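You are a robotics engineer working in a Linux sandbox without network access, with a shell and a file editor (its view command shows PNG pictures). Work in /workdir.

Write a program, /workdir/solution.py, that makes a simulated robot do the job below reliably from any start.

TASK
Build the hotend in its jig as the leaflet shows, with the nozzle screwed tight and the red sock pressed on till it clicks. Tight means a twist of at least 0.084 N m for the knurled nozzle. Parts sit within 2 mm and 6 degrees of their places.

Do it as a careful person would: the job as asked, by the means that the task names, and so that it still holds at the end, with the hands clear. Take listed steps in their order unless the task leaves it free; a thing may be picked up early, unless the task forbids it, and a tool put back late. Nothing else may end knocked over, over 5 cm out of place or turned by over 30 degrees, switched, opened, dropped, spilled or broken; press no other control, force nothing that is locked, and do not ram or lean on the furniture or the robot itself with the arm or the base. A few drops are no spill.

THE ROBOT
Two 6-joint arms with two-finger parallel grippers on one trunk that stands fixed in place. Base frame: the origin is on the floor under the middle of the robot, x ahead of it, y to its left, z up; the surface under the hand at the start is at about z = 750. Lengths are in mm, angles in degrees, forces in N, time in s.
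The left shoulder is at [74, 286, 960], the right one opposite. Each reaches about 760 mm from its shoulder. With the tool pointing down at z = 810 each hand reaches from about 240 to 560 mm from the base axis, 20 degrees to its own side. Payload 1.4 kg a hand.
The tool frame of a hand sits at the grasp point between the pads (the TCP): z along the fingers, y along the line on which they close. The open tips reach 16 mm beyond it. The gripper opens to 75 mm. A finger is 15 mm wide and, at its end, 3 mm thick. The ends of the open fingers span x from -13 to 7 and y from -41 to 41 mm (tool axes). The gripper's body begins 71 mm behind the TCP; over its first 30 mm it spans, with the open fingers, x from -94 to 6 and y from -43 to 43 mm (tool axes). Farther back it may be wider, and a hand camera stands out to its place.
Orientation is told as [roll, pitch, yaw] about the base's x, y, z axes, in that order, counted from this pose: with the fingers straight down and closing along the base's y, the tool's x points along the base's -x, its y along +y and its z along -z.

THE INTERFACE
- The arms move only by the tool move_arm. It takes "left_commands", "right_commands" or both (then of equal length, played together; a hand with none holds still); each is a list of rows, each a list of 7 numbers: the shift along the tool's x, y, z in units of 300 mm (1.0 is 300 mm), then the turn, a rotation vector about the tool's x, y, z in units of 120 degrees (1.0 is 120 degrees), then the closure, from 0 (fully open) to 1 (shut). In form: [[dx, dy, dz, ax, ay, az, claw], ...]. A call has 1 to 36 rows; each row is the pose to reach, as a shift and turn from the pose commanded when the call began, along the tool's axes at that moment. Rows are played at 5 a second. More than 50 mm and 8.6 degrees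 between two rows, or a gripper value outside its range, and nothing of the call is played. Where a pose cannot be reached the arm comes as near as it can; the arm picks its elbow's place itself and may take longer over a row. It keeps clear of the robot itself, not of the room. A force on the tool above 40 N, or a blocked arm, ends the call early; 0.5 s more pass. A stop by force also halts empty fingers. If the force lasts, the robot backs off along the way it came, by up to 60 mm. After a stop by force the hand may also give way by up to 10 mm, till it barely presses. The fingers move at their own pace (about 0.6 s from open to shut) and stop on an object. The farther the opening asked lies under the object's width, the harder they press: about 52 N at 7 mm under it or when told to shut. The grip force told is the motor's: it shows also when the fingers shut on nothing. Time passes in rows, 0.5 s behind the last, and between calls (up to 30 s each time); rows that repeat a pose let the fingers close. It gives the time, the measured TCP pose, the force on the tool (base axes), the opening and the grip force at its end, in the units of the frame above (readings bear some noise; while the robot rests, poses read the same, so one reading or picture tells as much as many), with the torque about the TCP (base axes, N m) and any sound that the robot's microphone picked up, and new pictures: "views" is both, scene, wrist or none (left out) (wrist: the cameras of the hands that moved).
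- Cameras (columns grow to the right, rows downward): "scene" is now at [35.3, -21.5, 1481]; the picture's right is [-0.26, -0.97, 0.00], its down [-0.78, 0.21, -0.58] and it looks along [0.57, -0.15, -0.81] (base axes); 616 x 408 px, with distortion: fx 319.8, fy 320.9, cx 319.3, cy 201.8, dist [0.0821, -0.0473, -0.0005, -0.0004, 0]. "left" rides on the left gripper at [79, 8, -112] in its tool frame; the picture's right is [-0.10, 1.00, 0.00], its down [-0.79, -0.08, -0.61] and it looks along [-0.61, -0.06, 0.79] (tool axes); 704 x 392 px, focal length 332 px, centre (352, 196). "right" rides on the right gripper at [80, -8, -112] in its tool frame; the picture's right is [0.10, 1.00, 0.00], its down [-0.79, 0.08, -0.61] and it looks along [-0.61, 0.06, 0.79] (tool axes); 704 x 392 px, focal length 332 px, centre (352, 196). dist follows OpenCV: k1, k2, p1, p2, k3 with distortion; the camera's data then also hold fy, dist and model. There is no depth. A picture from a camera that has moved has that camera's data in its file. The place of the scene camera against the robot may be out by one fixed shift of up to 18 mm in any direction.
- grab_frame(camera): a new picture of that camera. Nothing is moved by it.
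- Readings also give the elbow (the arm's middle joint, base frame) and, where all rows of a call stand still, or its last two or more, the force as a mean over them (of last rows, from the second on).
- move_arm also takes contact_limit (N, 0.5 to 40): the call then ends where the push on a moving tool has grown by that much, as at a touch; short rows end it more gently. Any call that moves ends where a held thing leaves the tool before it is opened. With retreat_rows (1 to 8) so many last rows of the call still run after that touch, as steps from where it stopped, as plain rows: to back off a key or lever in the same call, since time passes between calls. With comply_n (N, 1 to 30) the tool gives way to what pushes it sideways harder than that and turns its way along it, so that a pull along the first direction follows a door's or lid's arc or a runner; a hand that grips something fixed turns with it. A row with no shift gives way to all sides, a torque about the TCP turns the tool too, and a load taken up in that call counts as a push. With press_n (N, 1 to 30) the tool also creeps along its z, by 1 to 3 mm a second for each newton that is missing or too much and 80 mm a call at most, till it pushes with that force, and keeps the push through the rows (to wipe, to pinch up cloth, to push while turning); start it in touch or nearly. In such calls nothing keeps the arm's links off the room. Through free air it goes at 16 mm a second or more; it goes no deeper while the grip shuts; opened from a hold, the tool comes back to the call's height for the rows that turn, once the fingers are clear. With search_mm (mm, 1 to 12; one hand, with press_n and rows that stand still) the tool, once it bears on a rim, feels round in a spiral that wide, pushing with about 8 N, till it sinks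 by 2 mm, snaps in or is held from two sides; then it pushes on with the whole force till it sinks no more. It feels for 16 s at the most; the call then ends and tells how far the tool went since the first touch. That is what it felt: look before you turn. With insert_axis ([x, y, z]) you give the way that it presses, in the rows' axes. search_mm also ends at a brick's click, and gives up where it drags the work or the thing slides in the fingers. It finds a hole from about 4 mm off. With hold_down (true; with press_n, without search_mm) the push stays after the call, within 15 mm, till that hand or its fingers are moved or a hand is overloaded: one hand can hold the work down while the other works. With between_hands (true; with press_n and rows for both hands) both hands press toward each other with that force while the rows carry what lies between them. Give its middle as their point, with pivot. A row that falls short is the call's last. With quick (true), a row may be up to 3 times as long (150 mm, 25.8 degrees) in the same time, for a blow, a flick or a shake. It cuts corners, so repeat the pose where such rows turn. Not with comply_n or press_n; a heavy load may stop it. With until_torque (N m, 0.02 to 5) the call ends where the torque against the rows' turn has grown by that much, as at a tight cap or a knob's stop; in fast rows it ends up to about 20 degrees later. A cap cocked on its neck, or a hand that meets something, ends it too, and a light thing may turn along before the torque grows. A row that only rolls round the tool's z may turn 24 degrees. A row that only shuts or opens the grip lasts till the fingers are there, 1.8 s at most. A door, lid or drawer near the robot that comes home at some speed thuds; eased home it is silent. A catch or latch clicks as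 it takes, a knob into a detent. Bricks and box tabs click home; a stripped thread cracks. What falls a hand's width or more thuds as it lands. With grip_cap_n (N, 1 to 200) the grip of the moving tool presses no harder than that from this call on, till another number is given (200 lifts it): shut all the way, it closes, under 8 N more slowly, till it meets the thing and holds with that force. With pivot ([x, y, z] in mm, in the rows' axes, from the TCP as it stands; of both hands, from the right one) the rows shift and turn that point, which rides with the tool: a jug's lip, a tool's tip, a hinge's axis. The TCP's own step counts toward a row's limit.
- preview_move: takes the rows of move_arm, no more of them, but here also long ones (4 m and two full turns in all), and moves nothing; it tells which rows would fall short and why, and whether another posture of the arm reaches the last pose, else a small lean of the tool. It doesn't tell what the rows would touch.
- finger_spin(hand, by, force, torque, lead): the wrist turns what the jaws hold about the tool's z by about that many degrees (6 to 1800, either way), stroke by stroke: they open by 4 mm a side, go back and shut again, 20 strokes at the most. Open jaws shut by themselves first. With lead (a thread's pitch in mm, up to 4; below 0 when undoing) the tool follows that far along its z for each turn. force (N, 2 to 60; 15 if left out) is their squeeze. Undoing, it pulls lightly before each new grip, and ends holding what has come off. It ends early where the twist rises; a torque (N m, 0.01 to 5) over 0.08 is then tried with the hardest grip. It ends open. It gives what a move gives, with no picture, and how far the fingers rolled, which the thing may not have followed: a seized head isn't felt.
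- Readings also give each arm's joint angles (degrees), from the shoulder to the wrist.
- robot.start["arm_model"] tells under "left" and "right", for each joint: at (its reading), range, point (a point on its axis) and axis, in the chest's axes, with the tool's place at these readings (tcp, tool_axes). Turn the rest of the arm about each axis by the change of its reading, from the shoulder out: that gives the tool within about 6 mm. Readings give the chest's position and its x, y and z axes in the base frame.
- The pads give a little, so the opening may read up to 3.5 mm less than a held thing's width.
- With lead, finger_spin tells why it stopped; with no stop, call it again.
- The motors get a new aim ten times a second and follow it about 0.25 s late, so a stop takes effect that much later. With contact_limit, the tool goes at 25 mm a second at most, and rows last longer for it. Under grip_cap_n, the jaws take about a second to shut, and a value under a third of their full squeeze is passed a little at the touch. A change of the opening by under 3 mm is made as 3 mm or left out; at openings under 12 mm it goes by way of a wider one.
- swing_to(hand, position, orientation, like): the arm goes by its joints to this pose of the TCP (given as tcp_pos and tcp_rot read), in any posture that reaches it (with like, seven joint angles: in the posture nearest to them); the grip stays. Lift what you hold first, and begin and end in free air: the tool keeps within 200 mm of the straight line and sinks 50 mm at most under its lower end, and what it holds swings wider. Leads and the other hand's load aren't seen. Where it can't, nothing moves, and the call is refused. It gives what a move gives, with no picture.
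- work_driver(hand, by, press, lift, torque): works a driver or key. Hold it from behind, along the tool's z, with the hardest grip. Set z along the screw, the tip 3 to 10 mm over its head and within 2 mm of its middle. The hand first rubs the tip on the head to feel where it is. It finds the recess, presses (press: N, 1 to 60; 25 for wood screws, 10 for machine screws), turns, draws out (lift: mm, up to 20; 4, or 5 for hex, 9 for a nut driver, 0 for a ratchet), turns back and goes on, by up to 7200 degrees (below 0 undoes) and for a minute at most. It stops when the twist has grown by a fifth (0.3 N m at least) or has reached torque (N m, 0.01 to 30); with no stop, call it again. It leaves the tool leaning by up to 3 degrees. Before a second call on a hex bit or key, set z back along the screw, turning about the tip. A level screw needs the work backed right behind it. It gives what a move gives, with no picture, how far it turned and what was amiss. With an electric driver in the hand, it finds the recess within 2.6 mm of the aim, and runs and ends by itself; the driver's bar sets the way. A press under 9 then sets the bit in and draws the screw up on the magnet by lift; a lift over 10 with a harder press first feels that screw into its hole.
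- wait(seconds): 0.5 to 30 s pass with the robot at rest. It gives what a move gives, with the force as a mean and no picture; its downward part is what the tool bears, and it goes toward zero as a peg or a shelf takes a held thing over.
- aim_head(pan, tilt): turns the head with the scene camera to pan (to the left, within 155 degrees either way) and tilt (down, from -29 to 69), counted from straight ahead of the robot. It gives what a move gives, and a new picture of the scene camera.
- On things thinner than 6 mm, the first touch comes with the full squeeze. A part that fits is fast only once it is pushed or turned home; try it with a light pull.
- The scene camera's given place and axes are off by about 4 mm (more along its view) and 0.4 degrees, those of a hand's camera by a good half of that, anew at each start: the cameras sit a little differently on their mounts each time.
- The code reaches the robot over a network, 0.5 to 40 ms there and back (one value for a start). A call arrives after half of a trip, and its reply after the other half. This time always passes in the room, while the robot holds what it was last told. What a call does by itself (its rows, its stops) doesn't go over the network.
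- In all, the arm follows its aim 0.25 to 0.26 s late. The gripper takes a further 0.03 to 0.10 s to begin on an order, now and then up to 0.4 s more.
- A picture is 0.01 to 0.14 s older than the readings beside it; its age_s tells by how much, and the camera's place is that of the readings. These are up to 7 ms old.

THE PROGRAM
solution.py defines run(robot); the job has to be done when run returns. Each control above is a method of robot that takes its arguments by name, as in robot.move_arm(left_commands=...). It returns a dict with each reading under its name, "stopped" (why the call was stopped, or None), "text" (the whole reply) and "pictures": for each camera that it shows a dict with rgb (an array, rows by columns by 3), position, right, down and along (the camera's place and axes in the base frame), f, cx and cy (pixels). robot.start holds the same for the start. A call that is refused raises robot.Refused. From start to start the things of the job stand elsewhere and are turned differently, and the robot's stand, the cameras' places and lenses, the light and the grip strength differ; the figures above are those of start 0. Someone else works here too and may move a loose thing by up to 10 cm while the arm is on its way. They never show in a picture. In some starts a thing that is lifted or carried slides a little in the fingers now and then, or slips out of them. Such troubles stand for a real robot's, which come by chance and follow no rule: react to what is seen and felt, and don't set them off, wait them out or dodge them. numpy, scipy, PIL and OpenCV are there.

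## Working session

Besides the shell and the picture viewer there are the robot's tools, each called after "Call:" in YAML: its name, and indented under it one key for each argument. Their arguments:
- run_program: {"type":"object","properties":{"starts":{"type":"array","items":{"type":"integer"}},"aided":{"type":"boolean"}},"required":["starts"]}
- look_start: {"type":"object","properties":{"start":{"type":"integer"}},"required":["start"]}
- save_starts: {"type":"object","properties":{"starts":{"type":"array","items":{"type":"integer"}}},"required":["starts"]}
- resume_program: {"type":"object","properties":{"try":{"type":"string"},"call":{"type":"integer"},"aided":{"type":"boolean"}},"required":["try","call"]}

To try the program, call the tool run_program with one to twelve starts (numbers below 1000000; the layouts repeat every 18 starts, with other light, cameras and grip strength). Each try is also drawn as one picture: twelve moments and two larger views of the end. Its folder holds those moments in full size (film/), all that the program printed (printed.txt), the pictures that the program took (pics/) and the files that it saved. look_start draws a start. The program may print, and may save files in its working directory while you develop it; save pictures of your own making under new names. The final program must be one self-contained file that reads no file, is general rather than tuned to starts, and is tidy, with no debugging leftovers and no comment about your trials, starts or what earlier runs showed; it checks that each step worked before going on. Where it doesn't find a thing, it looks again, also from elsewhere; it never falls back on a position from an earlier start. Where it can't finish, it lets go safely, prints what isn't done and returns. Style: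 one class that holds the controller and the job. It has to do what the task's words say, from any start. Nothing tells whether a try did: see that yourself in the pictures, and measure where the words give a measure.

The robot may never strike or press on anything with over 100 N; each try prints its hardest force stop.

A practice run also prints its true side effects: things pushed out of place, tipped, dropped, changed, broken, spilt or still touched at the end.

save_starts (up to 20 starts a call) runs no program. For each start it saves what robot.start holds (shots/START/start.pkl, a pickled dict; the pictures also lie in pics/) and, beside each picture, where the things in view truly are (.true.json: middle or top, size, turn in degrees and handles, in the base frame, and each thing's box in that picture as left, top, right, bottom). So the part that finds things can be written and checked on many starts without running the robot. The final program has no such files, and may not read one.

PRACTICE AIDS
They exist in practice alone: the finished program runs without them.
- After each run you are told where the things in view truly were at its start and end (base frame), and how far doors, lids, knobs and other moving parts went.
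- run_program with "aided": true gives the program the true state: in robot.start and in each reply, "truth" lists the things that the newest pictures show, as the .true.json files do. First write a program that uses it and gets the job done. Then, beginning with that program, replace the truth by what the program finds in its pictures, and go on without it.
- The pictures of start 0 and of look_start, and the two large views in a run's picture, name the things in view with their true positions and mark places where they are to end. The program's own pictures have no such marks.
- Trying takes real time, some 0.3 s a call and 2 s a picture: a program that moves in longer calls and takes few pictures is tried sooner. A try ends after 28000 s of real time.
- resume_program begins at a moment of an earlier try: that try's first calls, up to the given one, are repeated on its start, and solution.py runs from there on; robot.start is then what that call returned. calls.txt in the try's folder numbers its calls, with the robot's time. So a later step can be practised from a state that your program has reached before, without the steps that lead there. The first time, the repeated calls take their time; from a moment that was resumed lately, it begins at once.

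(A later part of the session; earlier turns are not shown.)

```bash
cd /workdir && cat src/a_geo.py src/b_shapes.py src/c_arm.py src/f_plan.py
```

```text
import cv2
import numpy as np
from scipy.spatial.transform import Rotation

X, Y, Z = np.eye(3)


def turn(axis, degrees):
    return Rotation.from_rotvec(np.asarray(axis, float) * np.radians(degrees)).as_matrix()


def rotvec(rotation):
    return Rotation.from_matrix(rotation).as_rotvec()


def frame(position=(0, 0, 0), rotation=np.eye(3)):
    pose = np.eye(4)
    pose[:3, :3], pose[:3, 3] = rotation, position
    return pose


def inverse(pose):
    return frame(-pose[:3, :3].T @ pose[:3, 3], pose[:3, :3].T)


def apply(pose, points):
    return np.asarray(points) @ pose[:3, :3].T + pose[:3, 3]


def shifted(pose, shift):
    return frame(pose[:3, 3] + shift, pose[:3, :3])


def nudged(pose, step):
    """The pose shifted by step[:3] and turned about its own origin by step[3:] (radians), in outer axes."""
    return frame(pose[:3, 3] + step[:3], Rotation.from_rotvec(step[3:]).as_matrix() @ pose[:3, :3])


def offset(pose, other):
    """The step that nudges `other` into `pose`."""
    return np.r_[pose[:3, 3] - other[:3, 3], rotvec(pose[:3, :3] @ other[:3, :3].T)]


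def unit(vectors):
    vectors = np.asarray(vectors, float)
    return vectors / np.maximum(np.linalg.norm(vectors, axis=-1, keepdims=True), 1e-9)


def circle(radius, z, y=0.0, count=24):
    angles = (np.arange(count) + 0.5) * 2 * np.pi / count
    radius = radius * 1.005
    return np.c_[radius * np.cos(angles), y + radius * np.sin(angles), np.full(count, z)]


def oblong(length, width, z, y=0.0, corner=0.0):
    if not corner:
        return np.array([[a * length / 2, y + b * width / 2, z] for a, b in ((1, 1), (-1, 1), (-1, -1), (1, -1))])
    angles = np.radians([0, 30, 60, 90])
    centres = oblong(length - 2 * corner, width - 2 * corner, z, y)
    return np.array([centre + corner * np.array([np.cos(a + k * np.pi / 2), np.sin(a + k * np.pi / 2), 0])
                     for k, centre in enumerate(centres) for a in angles])


def capped(*loops):
    """The loops of a solid: those given, with both ends closed."""
    return [np.broadcast_to(loops[0].mean(0), loops[0].shape), *loops, np.broadcast_to(loops[-1].mean(0), loops[0].shape)]


def slab(length, width, low, high, y=0.0, corner=0.0):
    return capped(oblong(length, width, low, y, corner), oblong(length, width, high, y, corner))


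def lathe(*profile, y=0.0, count=24):
    return [circle(radius, z, y, count) for radius, z in profile]


class Shape:
    """A body made of skins, each a (material, loops) pair with quadrangles between its successive loops."""

    def __init__(self, *skins):
        self.skins, triangles, materials, edges, normals = skins, [], [], [], []
        for material, loops in skins:
            here = np.array(loops, float)
            ahead = np.roll(here, -1, 1)
            a, b, c, d = here[:-1], ahead[:-1], ahead[1:], here[1:]
            normal = unit(np.cross(c - a, d - b))
            both = np.concatenate([np.stack([a, b, c], 2), np.stack([a, c, d], 2)]).reshape(-1, 3, 3)
            both = both[np.linalg.norm(np.cross(both[:, 1] - both[:, 0], both[:, 2] - both[:, 0]), axis=1) > 1e-6]
            triangles.append(both)
            materials += [material] * len(both)
            before = np.concatenate([-normal[:1], normal])
            after = np.concatenate([normal, -normal[-1:]])
            edges += [np.stack([here, ahead], 2), np.stack([a, d], 2)]
            normals += [np.stack([before, after], 2), np.stack([np.roll(normal, 1, 1), normal], 2)]
        self.triangles, self.materials = np.concatenate(triangles), np.array(materials)
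        edges, normals = (np.concatenate([part.reshape(-1, 2, 3) for part in parts]) for parts in (edges, normals))
        bend = (normals[:, 0] * normals[:, 1]).sum(1)
        real = (np.linalg.norm(edges[:, 1] - edges[:, 0], axis=1) > 1e-6) & (bend < 0.9999)
        self.edges, self.normals, self.sharp = edges[real], normals[real], bend[real] < 0.8
        self.corners = np.unique(self.triangles.reshape(-1, 3).round(2), axis=0)

    def skins_at(self, pose):
        return [(material, [apply(pose, loop) for loop in loops]) for material, loops in self.skins]


def cast(triangles, rays):
    """Depth and index of the first triangle (camera frame) met by each ray (x, y, 1)."""
    a, b, c = triangles.transpose(1, 0, 2)
    sides = np.stack([np.cross(b, c), np.cross(c, a), np.cross(a, b)])
    volume = (a * sides[0]).sum(1)
    sides = (sides / np.where(np.abs(volume) < 1e-9, 1e-9, volume)[:, None]).transpose(0, 2, 1)
    u, v, w = np.float32(rays) @ np.float32(sides)
    nearness = (u + v + w) * (np.minimum(np.minimum(u, v), w) >= 0)
    index = nearness.argmax(1)
    return 1 / np.maximum(nearness[np.arange(len(rays)), index], 1e-6), index
from a_geo import *

METAL, GREY, BLACK, TEAL, WHITE, COPPER, BRASS, RED, BLUE, PLAIN = range(10)


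def moved(loops, x, y=0.0):
    return [loop + [x, y, 0] for loop in loops]


def on_edge(loops):
    return [loop[:, [0, 2, 1]] for loop in loops]


def tube(outer, inner, low, high):
    return lathe((outer, low), (outer, high), (inner, high), (inner, low))


def cut_wall(height, gap, front, back, half=18.5, radius=12.5, centre=16.7):
    """A wall of the shroud, with its round opening that is cut through to the top."""
    start = np.arcsin(gap / 2 / radius)
    inner = [(radius * np.sin(a), centre + radius * np.cos(a)) for a in np.linspace(start, 2 * np.pi - start, 17)]
    inner = [(gap / 2, height), *inner, (-gap / 2, height)]
    outer = [(half, height)] * 4 + [(half, 0)] * 5 + [(0, 0)] + [(-half, 0)] * 5 + [(-half, height)] * 4
    return capped(*[np.array([[x, front, z], [u, front, w], [u, back, w], [x, back, z]])
                    for (x, z), (u, w) in zip(inner, outer)])


def fingers(width):
    cuts = ((16, 5.6, -7.2, 2.6, 0.1), (-10.7, 5.65, -29.8, 7.37, 0.83), (-42, 6.1, -58.7, 20, 3), (-62, 6.1, -90, 27, 3))
    return Shape(*[(PLAIN, capped(*[np.array([[edge, side * width / 2, z], [back, side * (width / 2 + inner), z],
                                              [back, side * (width / 2 + inner + 2), z],
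                                              [edge, side * (width / 2 + outer), z]])
                                    for z, edge, back, outer, inner in cuts])) for side in (1, -1)],
                 (PLAIN, moved(slab(100, 104, -80, -62), -44)))


# Each shape stands on z = 0, the way up that it has in the hotend, with the fan's side toward -y.
SHAPES = {
    'jig': Shape(
        (GREY, slab(90, 70, 1.3, 15.5)), (GREY, slab(30, 5, 30, 45, 27.3)), (PLAIN, slab(58, 8.7, 15, 15.6, -27.3)),
        (GREY, [oblong(length, width, z, 7.8, corner) for length, width, z, corner in (
            (50.2, 44.2, 15.5, 2.5), (50.2, 44.2, 30.7, 2.5), (36.8, 31.5, 30.7, 0.3), (36.8, 31.5, 28, 0.3), (1, 1, 28, 0.3))]),
        (BLACK, lathe((8, 28.05), (0, 28.05), y=7.8))),
    'tray': Shape(
        (BLUE, [oblong(319.4 - 2 * inset, 95.6 - 2 * inset, z, 0, 7 - inset) for inset, z in (
            (0, 0.8), (0, 8.4), (0.3, 9.1), (0.9, 9.6), (1.6, 9.6), (2.2, 9.1), (2.5, 8.4), (2.5, 4))] + [oblong(1, 1, 4, 0, 0.3)]),
        (PLAIN, moved(tube(11, 8.1, 4, 16.2), 125)), (PLAIN, moved(tube(9.1, 6.5, 4, 8.2), -80, 18)),
        (PLAIN, moved(tube(6.2, 3.5, 4, 26), -108, -18)),
        (PLAIN, moved([oblong(36.6, 16.2, 4), oblong(36.6, 16.2, 10.3), oblong(31.7, 11.4, 10.3), oblong(31.7, 11.4, 4)], 5))),
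    'cooler': Shape(
        (METAL, lathe((0, 0), (6.5, 0), (6.5, 12.6))), (METAL, slab(36, 30, 12.6, 15, 0, 1.75)),
        *[(METAL, slab(28, 22, 42.5 - 3.62 * k, 44.6 - 3.62 * k, 0, 1.75)) for k in range(8)], (PLAIN, slab(22, 16, 15, 43.6)),
        (METAL, lathe((5.7, 44.6), (5.7, 47.6), (2.8, 47.6))), (PLAIN, lathe((2.8, 47.6), (2.8, 44.7), (0, 44.7)))),
    'shroud': Shape(
        (TEAL, cut_wall(26.8, 14.5, 17.9, 21)), (TEAL, cut_wall(26.8, 14.5, -7.6, -4.3)), (TEAL, cut_wall(22.8, 21.7, -21, -17.8)),
        *[(TEAL, moved(slab(4.2, 22.2, 0, 26.8, 6.8), 16.4 * side)) for side in (1, -1)],
        *[(TEAL, moved(slab(3.2, 10.2, 0, 22.8, -12.7), 16.9 * side)) for side in (1, -1)], (TEAL, slab(30.6, 10.2, 0, 2.8, -12.7))),
    'fan': Shape((BLACK, on_edge(slab(30, 30, -5, 5, 15, 3))),
                 *[(METAL, on_edge(lathe((5.8, face), (0, face), y=15))) for face in (-5.1, 5.1)]),
    'ring': Shape((WHITE, lathe((5.9, 0), (9, 0), (9, 9.9), (5.9, 9.9))), (PLAIN, lathe((5.9, 9.9), (5.9, 0)))),
    'core': Shape((COPPER, lathe((3.6, 0), (5.5, 0), (5.5, 4), (10, 4), (10, 15.7), (3.6, 15.7))), (PLAIN, lathe((3.6, 15.7), (3.6, 0)))),
    'nozzle': Shape((METAL, lathe((0, 0), (2.6, 0), (2.6, 30.1))),
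                    (BRASS, lathe((2.6, 30.1), (6.45, 30.1), (6.45, 38.5), (2.9, 38.5), (2.9, 40.6), (0.5, 44), (0, 44)))),
    'sock': Shape((RED, lathe((10.2, 0), (13, 0), (13, 21.8), (4, 21.8))), (PLAIN, lathe((4, 21.8), (4, 19), (10.2, 19), (10.2, 0)))),
}
from a_geo import *

DOWN = np.diag([-1.0, 1.0, -1.0])
SIDES = {'left': -1, 'right': 1}
JOINT_RANGE = np.radians([[-148, -88, 23, -88, 2, -118], [173, 118, 175, 88, 178, 118]])
SHOULDER_OUT, UPPER_ARM, FOREARM, WRIST_DROP = 20.0, 264.0, np.array([245.0, 0.0, 60.0]), 74.0
TCP_FROM_WRIST = np.array([44.0, 0.0, 166.0])
LINK_WEIGHTS = np.array([12.8, 9.8, 4.4, 3.9, 7.8])
STIFFNESS = np.array([80, 80, 80, 10, 10, 10])
FLEX = np.array([0, 0, 0, 0.08, 0.08, 0])
# The slack behind each joint's sensor, and how much more than its lag a joint is led at the most.
SLACK = np.radians([0.12, 0, 0, 0, 0.03, 0.06])
WIND_UP = np.radians([0.5, 0.7, 0.7, 1.5, 1.5, 1.5])


def spins(axis, angles):
    """Rotation matrices about one axis, for angles of any shape (radians)."""
    cross = np.cross(np.eye(3), axis)
    angles = np.asarray(angles)[..., None, None]
    return np.eye(3) + np.sin(angles) * cross + (1 - np.cos(angles)) * (cross @ cross)


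def links(hand, joints):
    """The tool's pose, and a point on and the direction of each joint's axis, against the arm's stand."""
    side = SIDES[hand]
    heading = spins(Z, side * joints[0])
    upper, fore, wrist = heading @ spins(Y, np.cumsum(joints[1:4]) - np.radians([0, 90, 180]))
    tool = wrist @ spins(X, -side * (joints[4] - np.pi / 2)) @ spins(Z, -side * joints[5]) @ DOWN
    points = np.cumsum([0 * X, heading @ X * SHOULDER_OUT, upper @ Z * UPPER_ARM, fore @ FOREARM,
                        -wrist @ Z * WRIST_DROP, 0 * X], 0)
    axes = np.array([side * Z, *[heading @ Y] * 3, -side * wrist @ X, side * tool @ Z])
    return frame(points[5] + tool @ TCP_FROM_WRIST, tool), points, axes


def solve(hand, poses):
    """Joint angles for tool poses against the arm's stand; the elbow comes out straight for those too far off."""
    wrist = poses[..., :3, 3] - poses[..., :3, :3] @ TCP_FROM_WRIST
    heading = np.arctan2(wrist[..., 1], wrist[..., 0])
    rest = spins(Z, -heading) @ poses[..., :3, :3] @ DOWN
    lean = np.arctan2(rest[..., 0, 2], rest[..., 2, 2])
    roll = -np.arcsin(np.clip(rest[..., 1, 2], -1, 1))
    twist = np.arctan2(rest[..., 1, 0], rest[..., 1, 1])
    out = np.hypot(wrist[..., 0], wrist[..., 1]) - SHOULDER_OUT + WRIST_DROP * np.sin(lean)
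    up = wrist[..., 2] + WRIST_DROP * np.cos(lean)
    length = np.linalg.norm(FOREARM)
    bend = np.arccos(np.clip((out ** 2 + up ** 2 - UPPER_ARM ** 2 - length ** 2) / (2 * UPPER_ARM * length), -1, 1))
    shoulder = np.arctan2(out, up) - np.arctan2(length * np.sin(bend), UPPER_ARM + length * np.cos(bend))
    elbow = bend + np.arctan2(FOREARM[2], FOREARM[0])
    side = SIDES[hand]
    return np.stack([side * heading, shoulder, elbow, lean + np.pi - shoulder - elbow, np.pi / 2 - side * roll,
                     -side * twist], -1)


def leeway(joints):
    """Degrees left to the nearest end of a joint's range."""
    return np.degrees(np.minimum(joints - JOINT_RANGE[0], JOINT_RANGE[1] - joints).min(-1))


def lag(joints, rising):
    """How far friction keeps each joint behind its command; the shoulder's grows with the reach."""
    elbow = np.degrees(joints[2])
    return np.radians(np.where(rising, [0.27, np.interp(elbow, [82, 104], [0.75, 0.6]), 0.42, 0.27, 0.33, 0.4],
                               [0.27, np.interp(elbow, [56, 104], [1.1, 0.78]), 0.5, 0.37, 0.35, 0.38]))


def gravity_load(hand, joints):
    """The torque (N m) with which the arm's weight loads each joint."""
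    tool, points, axes = links(hand, joints)
    centres = np.r_[(points[1:4] + points[2:5]) / 2, points[5:], [apply(tool, [-44, 0, -100])]]
    levers = np.einsum('jmk,jk->jm', np.cross(centres - points[:, None], -Z), axes) / 1000
    return np.triu(levers, -1) @ LINK_WEIGHTS


def drift(hand, joints, point):
    """Which way a point (against the stand) slides over the bench for each millimetre that it is pushed up."""
    _, points, axes = links(hand, joints)
    way = give(hand, joints, point, Z) @ np.cross(axes, point - points)
    return way / way[2] - Z


def give(hand, joints, point, force):
    """How far the joints' aims must lie beyond their places for a point (against the stand) to push with a force."""
    _, points, axes = links(hand, joints)
    return np.cross(axes, point - points) @ force / 1000 / STIFFNESS
from e_search import *

OPENING = 75.0
# support, seat: the part it sits on and where. entry, short, proud: how far above the seat it first meets a rim, is
# let go and comes to rest. ways: equal ways round. grips: closing direction, width and point on the part.
# bites: how far the fingertips reach past that point. squeeze: the grip force. cant: the forward tilt with which
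# its edge catches the rim of its seat as it slides ahead.
Part = namedtuple('Part', 'support seat entry short proud ways grips bites squeeze cant')
PARTS = {
    'cooler': Part('jig', (0, 7.9, 15.5), 12, 0, 0, 2, [(0, 22, (0, 0, 38)), (90, 28, (0, 0, 38))], (7, 4), 25, 4),
    'shroud': Part('cooler', (0, -7.05, 15.4), 32, 0, 0, 1, [(a, 37, (0, 3, 20)) for a in (90, 270)], (8, 4), 20, 0),
    'fan': Part('shroud', (0, -12.7, 2.7), 26, 9, 0, 1,
                [(a, w, (0, 0, 24)) for a, w in ((0, 10), (90, 30), (180, 10), (270, 30))], (5, 3), 15, 0),
    'ring': Part('cooler', (0, 0, 44.5), 3.5, 0, 0, 36, [(0, 18, (0, 0, 6))], (3.5, 2), 20, -5),
    'core': Part('ring', (0, 0, 6), 4, 0, 0, 36, [(0, 20, (0, 0, 10.5))], (5, 3), 25, 5),
    'nozzle': Part('core', (0, 0, -14.3), 30.1, 10, 6, 36, [(0, 12.6, (0, 0, 34.5))], (3.5, 2), 40, 0),
    'sock': Part('core', (0, 0, 5.8), 19, 5, 1, 36, [(0, 26, (0, 0, 15))], (7, 4), 5, 0),
}
# Grips from the side, for a part that lies so that its usual ones are out of the question.
SPARE_GRIPS = {'shroud': [(a, 42, (x, 0, 13)) for a in (0, 180) for x in (-14, 14)],
               'nozzle': [(0, 5.2, (0, 0, z)) for z in (4, 10, 16, 22)]}
# The gear that stands about the tray, as boxes against the tray's station: x from and to, y from and to, and height.
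GEAR = [(65, 135, 135, 235, 4), (76, 104, 144, 226, 83), (165, 400, 115, 255, 160),  # test fan and power supply
        (65, 300, -90, 40, 20), (77, 103, -112, 62, 7), (120, 300, -45, -5, 330),  # insert press
        (-55, 20, 222, 282, 18), (0, 200, -600, -440, 60),  # battery cells and soldering iron
        *[(x, 400, -480, -60, 75 + 1.9 * (x - 76)) for x in range(76, 220, 4)]]  # leaflet
Grasp = namedtuple('Grasp', 'pose width gap cost')


def hand_pose(position, yaw=0.0, pitch=0.0):
    """A tool pose: fingers down, leaned by `pitch` about the closing line, then turned about the vertical."""
    return frame(position, turn(Z, yaw) @ turn(Y, pitch) @ DOWN)


def lattice(*sides):
    return np.stack(np.meshgrid(*sides), -1).reshape(-1, len(sides))


def finger_points(heights, shares, outside):
    """Points on the outer or inner faces of the shut fingers, at some heights and shares of their breadth."""
    heights, shares, sides = lattice(heights, shares, [1, -1]).T
    back, thick = (np.interp(-heights, [-16, 11, 42, 62], sizes) for sizes in ([-7.5, -30, -62, -90], [2.9, 7.6, 20.4, 27]))
    return np.c_[6.2 + (back - 6.2) * shares, sides * (0.01 + outside * thick * (1 - 0.85 * shares)), heights]


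BACKS = finger_points([*range(16, -15, -3), -20, -27, -35, -43, -52], np.linspace(0, 1, 5), True)
PADS = np.r_[finger_points(range(13, -15, -3), [0, 1], False), finger_points([16], np.linspace(0, 1, 5), False)]
# Points of the room that the fingers sweep as they close, and the share of the gap by which each is open.
SWEEP, SWEEP_OPEN = np.r_[BACKS, PADS, PADS, PADS], np.repeat([1, 1, 0.5, 0], [len(BACKS)] + [len(PADS)] * 3)
BODY = np.r_[lattice(np.linspace(-94, 6, 5), np.linspace(-45, 45, 5), [-64, -100]),
             lattice([20, 45], [0], [-118]), lattice([72, 100], [-22, 0, 22], [-108, -142])]


def grasps_of(name):
    """The ways of holding a part, each with a price."""
    part, corners, grasps = PARTS[name], SHAPES[name].corners, []
    for direction, width, point in part.grips + SPARE_GRIPS.get(name, []):
        spare = (direction, width, point) not in part.grips
        for pitch in [*range(-140, -39, 10), *range(40, 141, 10)] if spare else range(-160, 161, 5):
            for rank, bite in enumerate(part.bites):
                pose = hand_pose(point, direction, pitch) @ frame([2, 0, bite - 16])
                x, y, z = apply(inverse(pose), corners).T
                if not ((np.abs(y) > width / 2 + 1) & (z < 18) & (x < 6.5) & (x > 0.9 * z - 23)).any():
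                    grasps += [Grasp(pose, width, gap, 0.5 * rank + cost + 3 * spare) for gap, cost in ((12, 0), (6, 0.7))]
    return grasps


def ways_round(name, pose):
    """The poses in which a part looks the same as in this one."""
    ways = PARTS[name].ways
    return np.array([pose @ upright(0 * Z, yaw) for yaw in np.arange(ways) * 360 / ways])


def stages_of(name, terrain):
    """Poses on the free bench before the tray in which a part can be let go, each with a price for its risk."""
    spots = lattice(np.arange(260, np.clip(terrain.station[0] - 105, 300, 370), 30), np.arange(-200, 201, 40), [BENCH])
    rings = np.concatenate([circle(radius, 0) for radius in (0, 15, 30, 45)])
    blocked = terrain.clearance(spots[:, None] + rings)[:, 3] < -1
    spots = [spots[(np.linalg.norm(spots[:, :2] - [330, y], axis=1) + 1000 * blocked).argmin()] for y in (-50, 50)]
    rests = [(rest, 3 * bool(k)) for k, rest in enumerate(LOOKS[name].rests)] + [((0, 100), 1)] * (name == 'nozzle')
    return [(shifted(pose, spot), risk) for spot in spots for rest, risk in rests for pose in resting(name, rest, 20)]


def placed(poses, points):
    return np.float32(points) @ np.float32(poses[:, :3, :3].transpose(0, 2, 1)) + np.float32(poses[:, None, :3, 3])


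def hull(hand, poses, joints):
    """For each tool pose, points on the gripper's body, its camera and the wrist's motor."""
    wrist = spins(Z, SIDES[hand] * joints[:, 0]) @ spins(Y, joints[:, 1:4].sum(1) - np.pi)
    motor = placed(poses, -TCP_FROM_WRIST[None]) + lattice([-30, 40, 105], [-30, 0, 30], [-33, 45]) @ wrist.transpose(0, 2, 1)
    return np.concatenate([placed(poses, BODY), motor], 1)


def overreach(station, points):
    """How far rows of points reach beyond the room in which the hand can move sideways past all the gear."""
    return np.maximum(points[..., 0] - station[0] - 55 - np.clip((points[..., 2] - BENCH - 70) / 2, 0, 45), 0).max(-1)


class Terrain:
    """What the hand has to keep clear of, as a height map: the known things and the gear about the tray's station."""
    CORNER, SIZE, MARGINS = np.array([100, -600]), (1200, 700), (0, 1, 3, 7, 20)

    def __init__(self, poses, station):
        self.station, heights = station, np.full(self.SIZE, BENCH, np.float32)
        faces = [triangle for name, pose in poses.items() for triangle in apply(pose, SHAPES[name].triangles)]
        faces += [np.array([[near, right], [far, right], [far, left], [near, left]]) @ [X, Y] + [*station[:2], BENCH + top]
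                  for near, far, right, left, top in GEAR]
        for face in sorted(faces, key=lambda face: face[:, 2].max()):
            cv2.fillConvexPoly(heights, np.int32((face[:, :2] - self.CORNER) * 8), float(face[:, 2].max()), shift=3)
        self.heights = np.dstack([cv2.dilate(heights, cv2.getStructuringElement(cv2.MORPH_ELLIPSE, (2 * margin + 1,) * 2))
                                  for margin in self.MARGINS])

    def clearance(self, points):
        """How far the lowest of each row of points lies above the map, as widened by each of the margins."""
        points = np.float32(points)
        heights = cv2.remap(self.heights, points[..., :2] - np.float32(self.CORNER), None, cv2.INTER_NEAREST,
                            borderMode=cv2.BORDER_REPLICATE)
        return (points[..., 2:] - heights).transpose(0, 2, 1).copy().min(2)

    def cost(self, hand, poses, joints, widths, gaps):
        """A price for holding the tool at each of these poses, its fingers closing over a gap to a width; about 10 and
        more where it would touch."""
        opened = np.float32((widths[:, None] + gaps[:, None] * SWEEP_OPEN) * np.sign(SWEEP[:, 1]) / 2)
        tips = self.clearance(placed(poses, SWEEP) + opened[..., None] * np.float32(poses[:, None, :3, 1]))
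        body = hull(hand, poses, joints)
        close, wide = self.clearance(body)[:, 3:].T
        trunk = np.where((np.abs(body[..., 1]) < 220) & (body[..., 2] < 950), 185 - body[..., 0], 0).max(1)
        return (np.clip([0.3, 0.8, 1.3, -10] - tips[:, :4], 0, [8, 4, 4, 10]) @ [4, 1, 0.4, 0.15]
                + (np.maximum(12 - close, 0) / 4) ** 2 + np.clip((5 - wide) / 10, 0, 3)
                + overreach(self.station, body) / 40 + (np.maximum(trunk, 0) / 6) ** 2)
```

```bash
cd /workdir && cat src/d_sight.py src/e_belief.py src/e_search.py
```

```text
from b_shapes import *
from numpy.lib.stride_tricks import sliding_window_view

PAD = 48
# Per material: mean and spread of log(R/G), log(B/G) and log brightness, against the bench top.
COLOURS = {
    METAL: ((-0.05, 0.19, -0.1), (0.08, 0.1, 0.7)), GREY: ((-0.06, 0.2, -0.55), (0.07, 0.08, 0.5)),
    BLACK: ((-0.05, 0.2, -1.5), (0.15, 0.22, 0.45)), TEAL: ((-1.1, 0.17, -0.7), (0.42, 0.15, 0.8)),
    WHITE: ((-0.05, 0.25, 0.4), (0.08, 0.1, 0.45)), COPPER: ((0.6, -0.3, -0.7), (0.22, 0.25, 0.9)),
    BRASS: ((0.3, -0.75, -0.8), (0.17, 0.33, 1.0)), RED: ((1.3, 0.22, -0.5), (0.4, 0.18, 0.7)),
    BLUE: ((-0.42, 0.85, -0.4), (0.2, 0.25, 0.6)),
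}


class View:
    """A picture of a hand camera, prepared for matching shapes to it. Poses here are in the camera's frame."""

    def __init__(self, picture, white):
        self.rgb = picture['rgb'].astype(np.float32)
        self.focal, self.centre = picture['f'], np.array([picture['cx'], picture['cy']]) - 0.5
        self.size = np.array(self.rgb.shape[1::-1])
        self.tones = np.sqrt(self.rgb * np.float32(110 / white) + 25) * 20
        smooth = cv2.GaussianBlur(self.tones, (0, 0), 0.7)
        across, down = cv2.Sobel(smooth, -1, 1, 0) / 8, cv2.Sobel(smooth, -1, 0, 1) / 8
        xx, xy, yy = (np.einsum('ijk,ijk->ij', a, b) for a, b in ((across, across), (across, down), (down, down)))
        maps = [(xx - yy) / (xx + yy + 50), 2 * xy / (xx + yy + 50)]
        logs = np.log((cv2.GaussianBlur(self.rgb, (0, 0), 0.7) / white).astype(np.float32) + 0.08)
        self.colour = logs @ np.float32([[1, 0, 1 / 3], [-1, -1, 1 / 3], [0, 1, 1 / 3]])
        for material in range(PLAIN):
            mean, spread = np.float32(COLOURS[material])
            distance = np.square((self.colour - mean) / spread) @ np.ones(3, np.float32)
            maps.append(1 / (1 + np.square(distance / 5)))
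        self.maps = np.pad(np.array(maps), ((0, 0), (PAD, PAD), (PAD, PAD)))

    def project(self, points):
        return points[..., :2] / np.maximum(points[..., 2:], 1) * self.focal + self.centre

    def rays(self, pixels):
        return np.c_[(pixels - self.centre) / self.focal, np.ones(len(pixels))]

    def outline(self, shape, pose, others, count=320):
        """Points on the shape's visible edges, the edges' directions, the materials on either side, and the
        share of the edges that is neither hidden by other shapes nor outside the picture."""
        edges, normals = apply(pose, shape.edges), shape.normals @ pose[:3, :3].T
        facing = (normals * edges[:, :1]).sum(2)
        drawn = np.flatnonzero((shape.sharp | (facing.prod(1) < 0)) & (edges[..., 2].min(1) > 20))
        ends = self.project(edges[drawn])
        lengths = np.linalg.norm(ends[:, 1] - ends[:, 0], axis=1)
        spacing = max(1.5, lengths.sum() / (2 * count))
        places = np.arange(spacing / 2, lengths.sum(), spacing)
        k = np.searchsorted(np.cumsum(lengths), places)
        along = shape.edges[drawn[k], 1] - shape.edges[drawn[k], 0]
        points = shape.edges[drawn[k], 1] - along * ((np.cumsum(lengths)[k] - places) / lengths[k])[:, None]
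        seen = apply(pose, points)
        pixels, across = self.project(seen), unit(ends[k, 1] - ends[k, 0])[:, ::-1] * [1, -1]
        triangles = apply(pose, shape.triangles)
        depth, hit = (a.reshape(2, -1) for a in cast(triangles, self.rays(np.r_[pixels + across * 0.05, pixels - across * 0.05])))
        planes = unit(np.cross(triangles[:, 1] - triangles[:, 0], triangles[:, 2] - triangles[:, 0]))[hit]
        sides = np.where(depth < 1e5, shape.materials[hit], -1)
        good = (depth.min(0) > seen[:, 2] - 0.3) & ((np.abs(depth[0] - depth[1]) > 0.8) | (sides[0] != sides[1])
                                                    | (np.abs((planes[0] * planes[1]).sum(1)) < 0.85))
        total = max(good.sum(), 1)
        good &= ((pixels > 3) & (pixels < self.size - 4)).all(1)
        for other, where in others:
            corners = self.project(apply(where, other.corners))
            near = np.flatnonzero(good & ((pixels > corners.min(0)) & (pixels < corners.max(0))).all(1))
            if len(near):
                good[near] = cast(apply(where, other.triangles), self.rays(pixels[near]))[0] > seen[near, 2] - 1
        return points[good], unit(along[good]), sides.T[good], good.sum() / total

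    def trace(self, outline, pose):
        """Where an outline's points lie in the camera frame and in the picture, and the edges' normals there."""
        seen = apply(pose, outline[0])
        pixels = self.project(seen)
        return seen, pixels, unit(self.project(seen + outline[1] @ pose[:3, :3].T * 0.1) - pixels)[:, ::-1] * [1, -1]

    def template(self, outline, pose):
        """Map index, pixel and weight of all that should be seen of an outline: edges and colours beside them."""
        _, pixels, across = self.trace(outline, pose)
        sides, count = outline[2], len(pixels)
        own = np.where(sides < 0, sides[:, ::-1], sides)
        weight = np.where(own == PLAIN, 0, np.where(sides < 0, -0.5, 0.5))
        return (np.r_[np.zeros(count, int), np.ones(count, int), 2 + own.T.ravel() % PLAIN],
                np.r_[pixels, pixels, pixels + 1.8 * across, pixels - 1.8 * across],
                np.r_[across[:, 0] ** 2 - across[:, 1] ** 2, 2 * across.prod(1), weight.T.ravel()] / count)

    def slide(self, outline, pose, reach):
        """The best match when the pose is slid across the picture by up to `reach` pixels."""
        index, pixels, weight = self.template(outline, pose)
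        reach = int(np.clip(reach, 1, PAD))
        corner = np.clip(np.round(pixels).astype(int) + PAD - reach, 0, self.size + 2 * (PAD - reach) - 1)
        windows = sliding_window_view(self.maps, (2 * reach + 1,) * 2, (1, 2))[index, corner[:, 1], corner[:, 0]]
        scores = np.tensordot(weight.astype(np.float32), windows, 1)
        shift = np.array(np.unravel_index(scores.argmax(), scores.shape))[::-1] - reach
        middle = pixels.mean(0)
        before, after = unit(self.rays(np.array([middle, middle + shift])))
        return scores.max(), Rotation.from_rotvec(np.cross(before, after)).as_matrix()

    def sample(self, index, pixels):
        """The values of maps at pixels."""
        cells = np.clip(np.round(pixels).astype(int) + PAD, 0, self.size + 2 * PAD - 1)
        return self.maps[index, cells[..., 1], cells[..., 0]]

    def plainness(self, outline, pose):
        """How plainly an outline shows: by edges on it rather than beside it, by the contrast and the colour along
        its silhouette, and by its size."""
        _, pixels, across = self.trace(outline, pose)
        before, on, after = (np.mean(self.sample(0, at) * (across[:, 0] ** 2 - across[:, 1] ** 2) + self.sample(1, at) * 2 * across.prod(1))
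                             for at in (pixels - 3 * across, pixels, pixels + 3 * across))
        rim = outline[2].min(1) < 0
        own, inward = outline[2][rim].max(1), across[rim] * np.where(outline[2][rim, 1:] < 0, 1, -1)
        if not (own != PLAIN).any():
            return 0.0
        inside, outside = (cv2.remap(self.colour, np.float32([pixels[rim] + inward * step]), None, cv2.INTER_LINEAR)[0]
                           for step in (2, -2.5))
        contrast = np.square(inside - outside) @ [1, 1, 0.25]
        colour = self.sample(2 + own % PLAIN, pixels[rim] + 1.8 * inward)[own != PLAIN].mean()
        area = cv2.contourArea(cv2.convexHull(np.float32(pixels))) + 1
        return on - (before + after) / 4 + np.mean(contrast / (contrast + 0.15 ** 2)) + 0.4 * colour + 0.15 * np.log(area / 1800)

    def edges_near(self, outline, pose, steps):
        """How an outline's points move across their edges as the pose is nudged, and for each of some steps along their
        normals: the exact place of an edge of the picture, how clear it is (0 to 1), and the odds that it is the one.
        On a silhouette, an edge at which the shape's colour ends is the likelier."""
        seen, pixels, across = self.trace(outline, pose)
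        lines = pixels[:, None] + np.pad(steps, 2, 'reflect', reflect_type='odd')[:, None] * across[:, None]
        profile = sum(cv2.remap(self.tones, np.float32(lines + aside * across[:, None, ::-1] * [1, -1]), None,
                                cv2.INTER_CUBIC, borderMode=cv2.BORDER_REPLICATE) for aside in (-1, 0, 1)) / 3
        slope = np.linalg.norm(profile[:, 2:] - profile[:, :-2], axis=2)
        before, here, after = slope[:, :-2], slope[:, 1:-1], slope[:, 2:]
        places = steps + 0.5 * np.clip((after - before) / np.maximum(2 * (2 * here - before - after), 1e-6), -0.5, 0.5)
        clear = (here >= before) * (here > after) * here ** 2 / (here ** 2 + 10 ** 2)
        sides, own = outline[2], outline[2].max(1)
        colour = np.pad(self.sample(2 + own[:, None] % PLAIN, lines), ((0, 0), (1, 1)), 'edge')
        inward = ((sides[:, 1] < 0) * 1.0 - (sides[:, 0] < 0)) * (own != PLAIN)
        ending = np.maximum((colour[:, 6:] - colour[:, :-6]) * inward[:, None], 0)
        lever = np.c_[across, -(across * seen[:, :2] / seen[:, 2:]).sum(1)] * self.focal / seen[:, 2:]
        return np.c_[lever, np.cross(seen - pose[:3, 3], lever)], places, clear, clear * (1 + 4 * ending)


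def refine(sights, pose, expected, certainty, spreads, tries=1):
    """Draw a pose onto the edges in one or more (view, outline) pairs, ever more sharply, from many nudges at once.
    Gives the best pose, the edges' evidence as normal equations for a further nudge, and how well they are met."""
    reach = round(3 * spreads[0] + 2)
    steps = np.arange(-reach, reach + 0.1, 0.5)
    jacobian, places, clear, odds = map(np.concatenate, zip(*[view.edges_near(outline, pose, steps) for view, outline in sights]))
    products = np.einsum('mi,mj->mij', jacobian, jacobian).reshape(-1, 36)
    scatter = np.linalg.inv(products.mean(0).reshape(6, 6) / spreads[0] ** 2 * 2 + certainty)
    nudges = np.random.default_rng(0).normal(size=(tries, 6)) @ np.linalg.cholesky(scatter).T
    nudges[0], home = 0, offset(expected, pose)

    def blurred(values, spread):
        return values @ np.exp(-0.5 * ((steps[:, None] - steps) / spread) ** 2)

    def cells():
        return np.arange(len(jacobian)), np.clip(np.round((nudges @ jacobian.T + reach) * 2).astype(int), 0, 4 * reach)

    for spread in spreads:
        near = blurred(odds, spread) + 1e-9
        aims, weights = blurred(odds * places, spread) / near, near / (near + 0.5) * 0.5 / spread ** 2
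        for _ in range(3):
            at = cells()
            evidence, pull = (weights[at] @ products).reshape(-1, 6, 6), (weights * aims)[at] @ jacobian
            nudges = np.linalg.solve(evidence + certainty, (pull + certainty @ home)[..., None])[..., 0]
    met = np.minimum(blurred(clear, 0.66), 1)[cells()].mean(1)
    k = np.argmax(met - 0.003 * np.einsum('ki,ij,kj->k', nudges - home, certainty, nudges - home))
    return nudged(pose, nudges[k]), evidence[k], pull[k] - evidence[k] @ nudges[k], met[k]
from c_arm import *
from d_sight import *
from collections import namedtuple
from scipy.linalg import block_diag

DEGREE = np.pi / 180
# How well a shape fits (2 to 3 where it is there), the share of it in sight, its pose and the information on that.
Fit = namedtuple('Fit', 'score share seen evidence')


def spread(x, y, z, roll, pitch, yaw, axes=np.eye(3)):
    """Covariance of a pose, from standard deviations (mm, degrees) along and about the given axes."""
    root = block_diag(axes, axes * DEGREE) * [x, y, z, roll, pitch, yaw]
    return root @ root.T


def about(pivot, covariance):
    """The covariance of a pose, from that of a point which rides with it at `pivot` from its origin."""
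    lever = np.eye(6)
    lever[:3, 3:] = np.cross(np.eye(3), pivot)
    return lever @ covariance @ lever.T


class Belief:
    """A Kalman filter over the arms' errors and the poses of things. A thing's pose is held against its
    parent: the room (None), a hand or another thing."""

    def __init__(self, stands):
        self.values, self.parents, self.covariance = {}, {}, np.zeros((0, 0))
        self.joints, self.slack, self.flex = {}, dict.fromkeys(stands, np.zeros(6)), dict.fromkeys(stands, np.zeros(6))
        for hand, stand in stands.items():
            self.put((hand, 'stand'), stand, spread(2, 2, 1.5, 0.35, 0.35, 0))
            self.put((hand, 'offset'), np.zeros(6), np.diag(np.radians([0.7, 1.2, 1.2, 2, 2, 2]) ** 2))
            self.put((hand, 'sag'), np.radians([0, 0, -0.1, 1, 0.5, 0]), np.diag(np.radians([0, 0.15, 0.15, 0.5, 1, 0]) ** 2))

    def slot(self, key):
        return 6 * list(self.values).index(key) + np.arange(6)

    def put(self, key, value, covariance, parent=None):
        if key not in self.values:
            self.covariance = np.pad(self.covariance, (0, 6))
        self.values[key], self.parents[key] = value, parent
        self.covariance[self.slot(key)] = self.covariance[:, self.slot(key)] = 0
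        self.loosen(key, covariance)

    def loosen(self, key, covariance):
        self.covariance[np.ix_(self.slot(key), self.slot(key))] += covariance

    def doubt_arm(self, hand):
        self.loosen((hand, 'offset'), np.diag(np.radians([0.3, 0.4, 0.4, 0.8, 0.8, 0.8]) ** 2))

    def arm_read(self, hand, joints):
        """Note new joint readings. The play in the joints is forgotten as far as they have moved."""
        key, full = (hand, 'play'), np.radians([0.05, 0.08, 0.08, 0.22, 0.22, 0.2]) ** 2
        if key not in self.values:
            self.put(key, np.zeros(6), np.diag(full))
        else:
            keep = np.exp(-np.abs(joints - self.joints[hand]) / (3 * DEGREE))
            self.values[key] = self.values[key] * keep
            self.covariance[self.slot(key)] *= keep[:, None]
            self.covariance[:, self.slot(key)] *= keep
            self.loosen(key, np.diag(full * (1 - keep ** 2)))
            self.slack[hand] = np.clip(self.slack[hand] + self.joints[hand] - joints, -SLACK, SLACK)
        self.joints[hand] = joints

    def joint_error(self, hand, joints, values):
        return values[hand, 'offset'] + values[hand, 'play'] + values[hand, 'sag'] * gravity_load(hand, joints)

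    def joints_for(self, hand, poses):
        """The joint readings (slack aside) at which the tool would truly be at these poses."""
        joints = solve(hand, inverse(self.values[hand, 'stand']) @ poses)
        return joints - self.joint_error(hand, joints if joints.ndim == 1 else self.joints[hand], self.values)

    def pose(self, key, values=None):
        """Where a hand's tool, a camera or a thing truly is."""
        values = values or self.values
        if key is None:
            return np.eye(4)
        if key in SIDES:
            joints = self.joints[key] + self.slack[key] + self.flex[key] + self.joint_error(key, self.joints[key], values)
            return values[key, 'stand'] @ links(key, joints)[0]
        return self.pose(self.parents[key], values) @ values[key]

    def chain(self, key):
        if key in SIDES:
            return [(key, error) for error in ('stand', 'offset', 'sag', 'play')]
        return [] if key is None else [key] + self.chain(self.parents[key])

    def relative(self, key, base):
        """A pose against another, its Jacobian and its covariance."""
        def pose(values):
            return inverse(self.pose(base, values)) @ self.pose(key, values)

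        here, jacobian = pose(self.values), np.zeros((6, len(self.covariance)))
        for entry in set(self.chain(key)) ^ set(self.chain(base)):
            for column, step in zip(self.slot(entry), np.eye(6) * 1e-4):
                jacobian[:, column] = offset(pose({**self.values, entry: self.stepped(entry, step)}), here) / 1e-4
        return here, jacobian, jacobian @ self.covariance @ jacobian.T

    def stepped(self, key, step):
        value = self.values[key]
        return nudged(value, step) if value.ndim == 2 else value + step

    def learn(self, key, base, measured, evidence):
        """Take in a measurement of one pose against another, with its information matrix."""
        first, total = dict(self.values), np.zeros(len(self.covariance))
        for _ in range(2):
            here, jacobian, covariance = self.relative(key, base)
            gain = self.covariance @ jacobian.T @ np.linalg.solve(np.eye(6) + evidence @ covariance, evidence)
            total = gain @ (offset(measured, here) + jacobian @ total)
            self.values = first
            self.values = {entry: self.stepped(entry, total[self.slot(entry)]) for entry in first}
        self.covariance = self.covariance - gain @ jacobian @ self.covariance
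        self.covariance = (self.covariance + self.covariance.T) / 2


def match(view, shape, expected, covariance, others, tries=24):
    """The best fit of a shape near its expected pose, by its edges and colours."""
    outline, unseen = view.outline(shape, expected, others), Fit(0.0, 0.0, expected, np.zeros((6, 6)))
    if len(outline[0]) < 20 or outline[3] < 0.25:
        return unseen
    centre, covariance = apply(expected, shape.corners.mean(0)), covariance + spread(*[0.8] * 6)
    sideways = np.linalg.svd(centre[None])[2][1:]
    lever = np.c_[sideways, np.cross(centre - expected[:3, 3], sideways)]
    lateral = lever @ covariance @ lever.T
    reach = 3 * np.sqrt(np.linalg.eigvalsh(lateral)[-1]) * view.focal / centre[2] + 2
    rest = covariance - covariance @ lever.T @ np.linalg.solve(lateral + np.eye(2) * 1e-3, lever @ covariance)
    sizes, axes = np.linalg.eigh(rest)
    steps = np.random.default_rng(0).normal(size=(tries, 6)) * np.sqrt(np.abs(sizes)) @ axes.T * 1.3
    guesses = []
    for step in [np.zeros(6), *steps]:
        pose = nudged(expected, step)
        score, shift = view.slide(outline, pose, reach)
        guesses.append((score, frame(rotation=shift) @ pose))
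    certainty, fits = np.linalg.inv(covariance), []
    blur = np.std([view.project(apply(nudged(expected, step), outline[0])) for step in steps], 0).mean()
    for _, pose in sorted(guesses, key=lambda guess: -guess[0])[:3]:
        pose, _, _, met = refine([(view, outline)], pose, expected, certainty, np.geomspace(np.clip(blur, 1.5, 6), 0.8, 4), 24)
        away = offset(pose, expected)
        fits.append((met - 0.003 * away @ certainty @ away, pose))
    pose = max(fits, key=lambda fit: fit[0])[1]
    outline = view.outline(shape, pose, others)
    if len(outline[0]) < 20:
        return unseen
    pose = refine([(view, outline)], pose, expected, certainty, (1.5, 1, 0.8), 32)[0]
    pose, evidence, pull, met = refine([(view, outline)], pose, expected, certainty, (0.8, 0.7))
    evidence = evidence + np.linalg.inv(spread(*[100] * 6))
    measured = nudged(pose, np.linalg.solve(evidence, pull))
    ray = np.linalg.svd(centre[None])[2].T
    depth = 0.1 * centre[2] ** 2 / view.focal / np.ptp(shape.corners, axis=0).max() + 0.001 * centre[2]
    evidence = np.linalg.inv(np.linalg.inv(evidence) + spread(depth, 0.1, 0.1, 0.15, 0.3, 0.3, ray))
    return Fit(met + view.plainness(outline, pose) + 0.2 * outline[3], outline[3], measured, evidence)


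def match_fingers(views, expected, covariance):
    """The tool's pose against its camera and the information on it, from the fingers' silhouettes."""
    sights = []
    for view in views:
        points, along, sides, _ = view.outline(view.fingers, expected, [], 400)
        rim = (sides.min(1) < 0) & (points[:, 2] > -38)
        sights.append((view, (points[rim], along[rim], sides[rim])))
    certainty, fits = np.linalg.inv(covariance), []
    for depth in np.arange(-12, 12.1, 1.5):
        for view, outline in sights:
            pose = shifted(expected, Z * depth)
            pose = frame(rotation=view.slide(outline, pose, 12)[1]) @ pose
            fits.append(refine(sights, pose, expected, certainty, (2, 1.2, 0.8, 0.7)))
    pose, evidence, pull, _ = max(fits, key=lambda fit: fit[3])
    return nudged(pose, np.linalg.solve(evidence, pull)), np.linalg.inv(np.linalg.inv(evidence) + spread(*[0.15] * 6))
from e_belief import *

BENCH = 750.0
CLOSE = 310.0
AREA = np.stack(np.meshgrid(np.arange(200, 680, 2.5), np.arange(-520, 440, 2.5), [BENCH]), -1)[:, :, 0]
# material: what marks a thing out, at `centre`, over about `radius`. least: the score that it has in poor light.
# par: the score that other things can reach. rests, props: the turns about x and y in which it can lie on a flat top,
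# and on a rim or in a holder.
Looks = namedtuple('Looks', 'material centre radius least par rests props')
LOOKS = {
    'tray': Looks(BLUE, (0, 0, 5), 45, 2.0, 2.6, [(0, 0)], []),
    'jig': Looks(GREY, (0, 0, 18), 38, 1.85, 2.1, [(0, 0)], []),
    'shroud': Looks(TEAL, (0, 0, 13), 19, 1.9, 2.15, [(0, 0), (90, 0), (-90, 0), (180, 0), (0, 90), (0, -90)], []),
    'sock': Looks(RED, (0, 0, 11), 13, 1.9, 2.4, [(0, 0), (0, 90), (0, 180)], []),
    'core': Looks(COPPER, (0, 0, 9), 9, 1.75, 2.2, [(0, 0), (0, 90), (0, 180)], [(0, 25)]),
    'cooler': Looks(METAL, (0, 0, 28), 17, 1.9, 2.1, [(0, 0), (97.5, 0), (0, 97.5)], []),
    'fan': Looks(BLACK, (0, 0, 15), 13, 1.9, 2.45, [(0, 0), (90, 0), (-90, 0)], []),
    'ring': Looks(WHITE, (0, 0, 5), 9, 1.55, 2.4, [(0, 0), (0, 90)], []),
    'nozzle': Looks(BRASS, (0, 0, 35), 6, 1.7, 2.25, [(0, 82.5)], [(0, 0), (0, 98)]),
}
# The trays' and jigs' tops on which a part may lie: half length, half width and height.
FLOORS = {'tray': (158, 46, 4), 'jig': (45, 35, 15.5)}
ROUND = ('ring', 'core', 'nozzle', 'sock')
NOZZLE_HOLDER = (-108, -18)
# Levels of trust in a thing's place: how far its best fit scored above par.
LOST, LIKELY, SURE, CERTAIN = -1.0, -0.25, 0.0, 0.2


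def upright(position, yaw=0.0):
    return frame(position, turn(Z, yaw))


def resting(name, rest, step):
    """The poses, `step` degrees apart, in which a thing lies that way with its centre over the origin."""
    rotation = turn(X, rest[0]) @ turn(Y, rest[1])
    low = 0 if name in FLOORS else (SHAPES[name].corners @ rotation[2]).min()
    pose = frame(-np.r_[rotation[:2] @ LOOKS[name].centre, low], rotation)
    yaws = np.arange(-180, 0, step) if name == 'tray' else np.arange(0, 360, step)
    return [upright(0 * Z, yaw) @ pose for yaw in (yaws[:1] if name in ROUND and rest[1] % 180 == 0 else yaws)]


def rest_spread(name, pose, across, yaw):
    """The covariance of a thing that is taken to rest at a pose."""
    rise, tilt = (0.2, 0.1) if name in FLOORS else (2.5, 7) if name == 'nozzle' else (1.5, 4)
    return about(pose[:3, :3] @ LOOKS[name].centre, spread(across, across, rise, tilt, tilt, yaw))


def reach_of_sight(name):
    return 500 if name in FLOORS else CLOSE


def patches(view, name, others, odds):
    """The places of the bench at which a thing's colour stands out most, weighed by their odds, the best first."""
    looks, maps = LOOKS[name], view.maps[:, PAD:-PAD, PAD:-PAD]
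    colour = np.sqrt(maps[2 + looks.material]) * (np.hypot(maps[0], maps[1]) if looks.material == METAL else 1)
    for shape, pose in others:
        for triangle in view.project(apply(pose, shape.triangles)):
            cv2.fillConvexPoly(colour, np.int32(triangle), 0)
    places = AREA + Z * looks.centre[2] * (0.3 if name == 'nozzle' else 1)
    seen = apply(view.room, places)
    flat = cv2.remap(colour, np.float32(view.project(seen)), None, cv2.INTER_LINEAR)
    inner, outer = (cv2.GaussianBlur(flat, (0, 0), share * looks.radius / 2.5) for share in (0.55, 1.6))
    strength = (inner - 0.8 * outer) * odds * (np.linalg.norm(seen, axis=2) < reach_of_sight(name))
    found = []
    while strength.max() > max([0.04] + [0.3 * peak for peak, _ in found]) and len(found) < 5:
        found.append((strength.max(), places.reshape(-1, 3)[strength.argmax()]))
        strength[np.linalg.norm(places - found[-1][1], axis=2) < 1.3 * looks.radius + 4] = 0
    return [place for _, place in found]


def search(view, name, shape, place, others, floor):
    """Fits of a thing lying in any of its ways about a place, each with the resting pose that it began from.
    `floor` tells the height of a place."""
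    looks, eye, guesses = LOOKS[name], inverse(view.room)[:3, 3], []

    def lying(pose, through):
        spot = eye + (through - eye) * (floor(through) + apply(pose, looks.centre)[2] - eye[2]) / (through - eye)[2]
        return shifted(pose, [*spot[:2], floor(spot)])

    reach = (0.5 * looks.radius + 5) * view.focal / max(apply(view.room, place)[2], 50) * {'tray': 2.5, 'nozzle': 2}.get(name, 1)
    for rest in looks.rests + looks.props:
        tried = []
        for pose in resting(name, rest, 5 if name == 'tray' else 15):
            expected = view.room @ lying(pose, place)
            outline = view.outline(shape, expected, others, 100)
            if outline[3] > 0.4 and len(outline[0]) > 20:
                score, shift = view.slide(outline, expected, reach)
                tried.append((score, lying(pose, apply(inverse(view.room), shift @ apply(expected, looks.centre)))))
        guesses += sorted(tried, key=lambda guess: -guess[0])[:3]
    guesses.sort(key=lambda guess: -guess[0])
    axes = block_diag(*[view.room[:3, :3]] * 2)
    for score, pose in guesses[:6]:
        if score > max(0.3, 0.7 * guesses[0][0]):
            expected = view.room @ pose
            covariance = axes @ rest_spread(name, pose, 2, 6) @ axes.T + about((view.room - expected)[:3, 3], view.doubt)
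            fit = match(view, shape, expected, covariance, others, 12)
            if fit.share > 0.4:
                yield fit, pose
```

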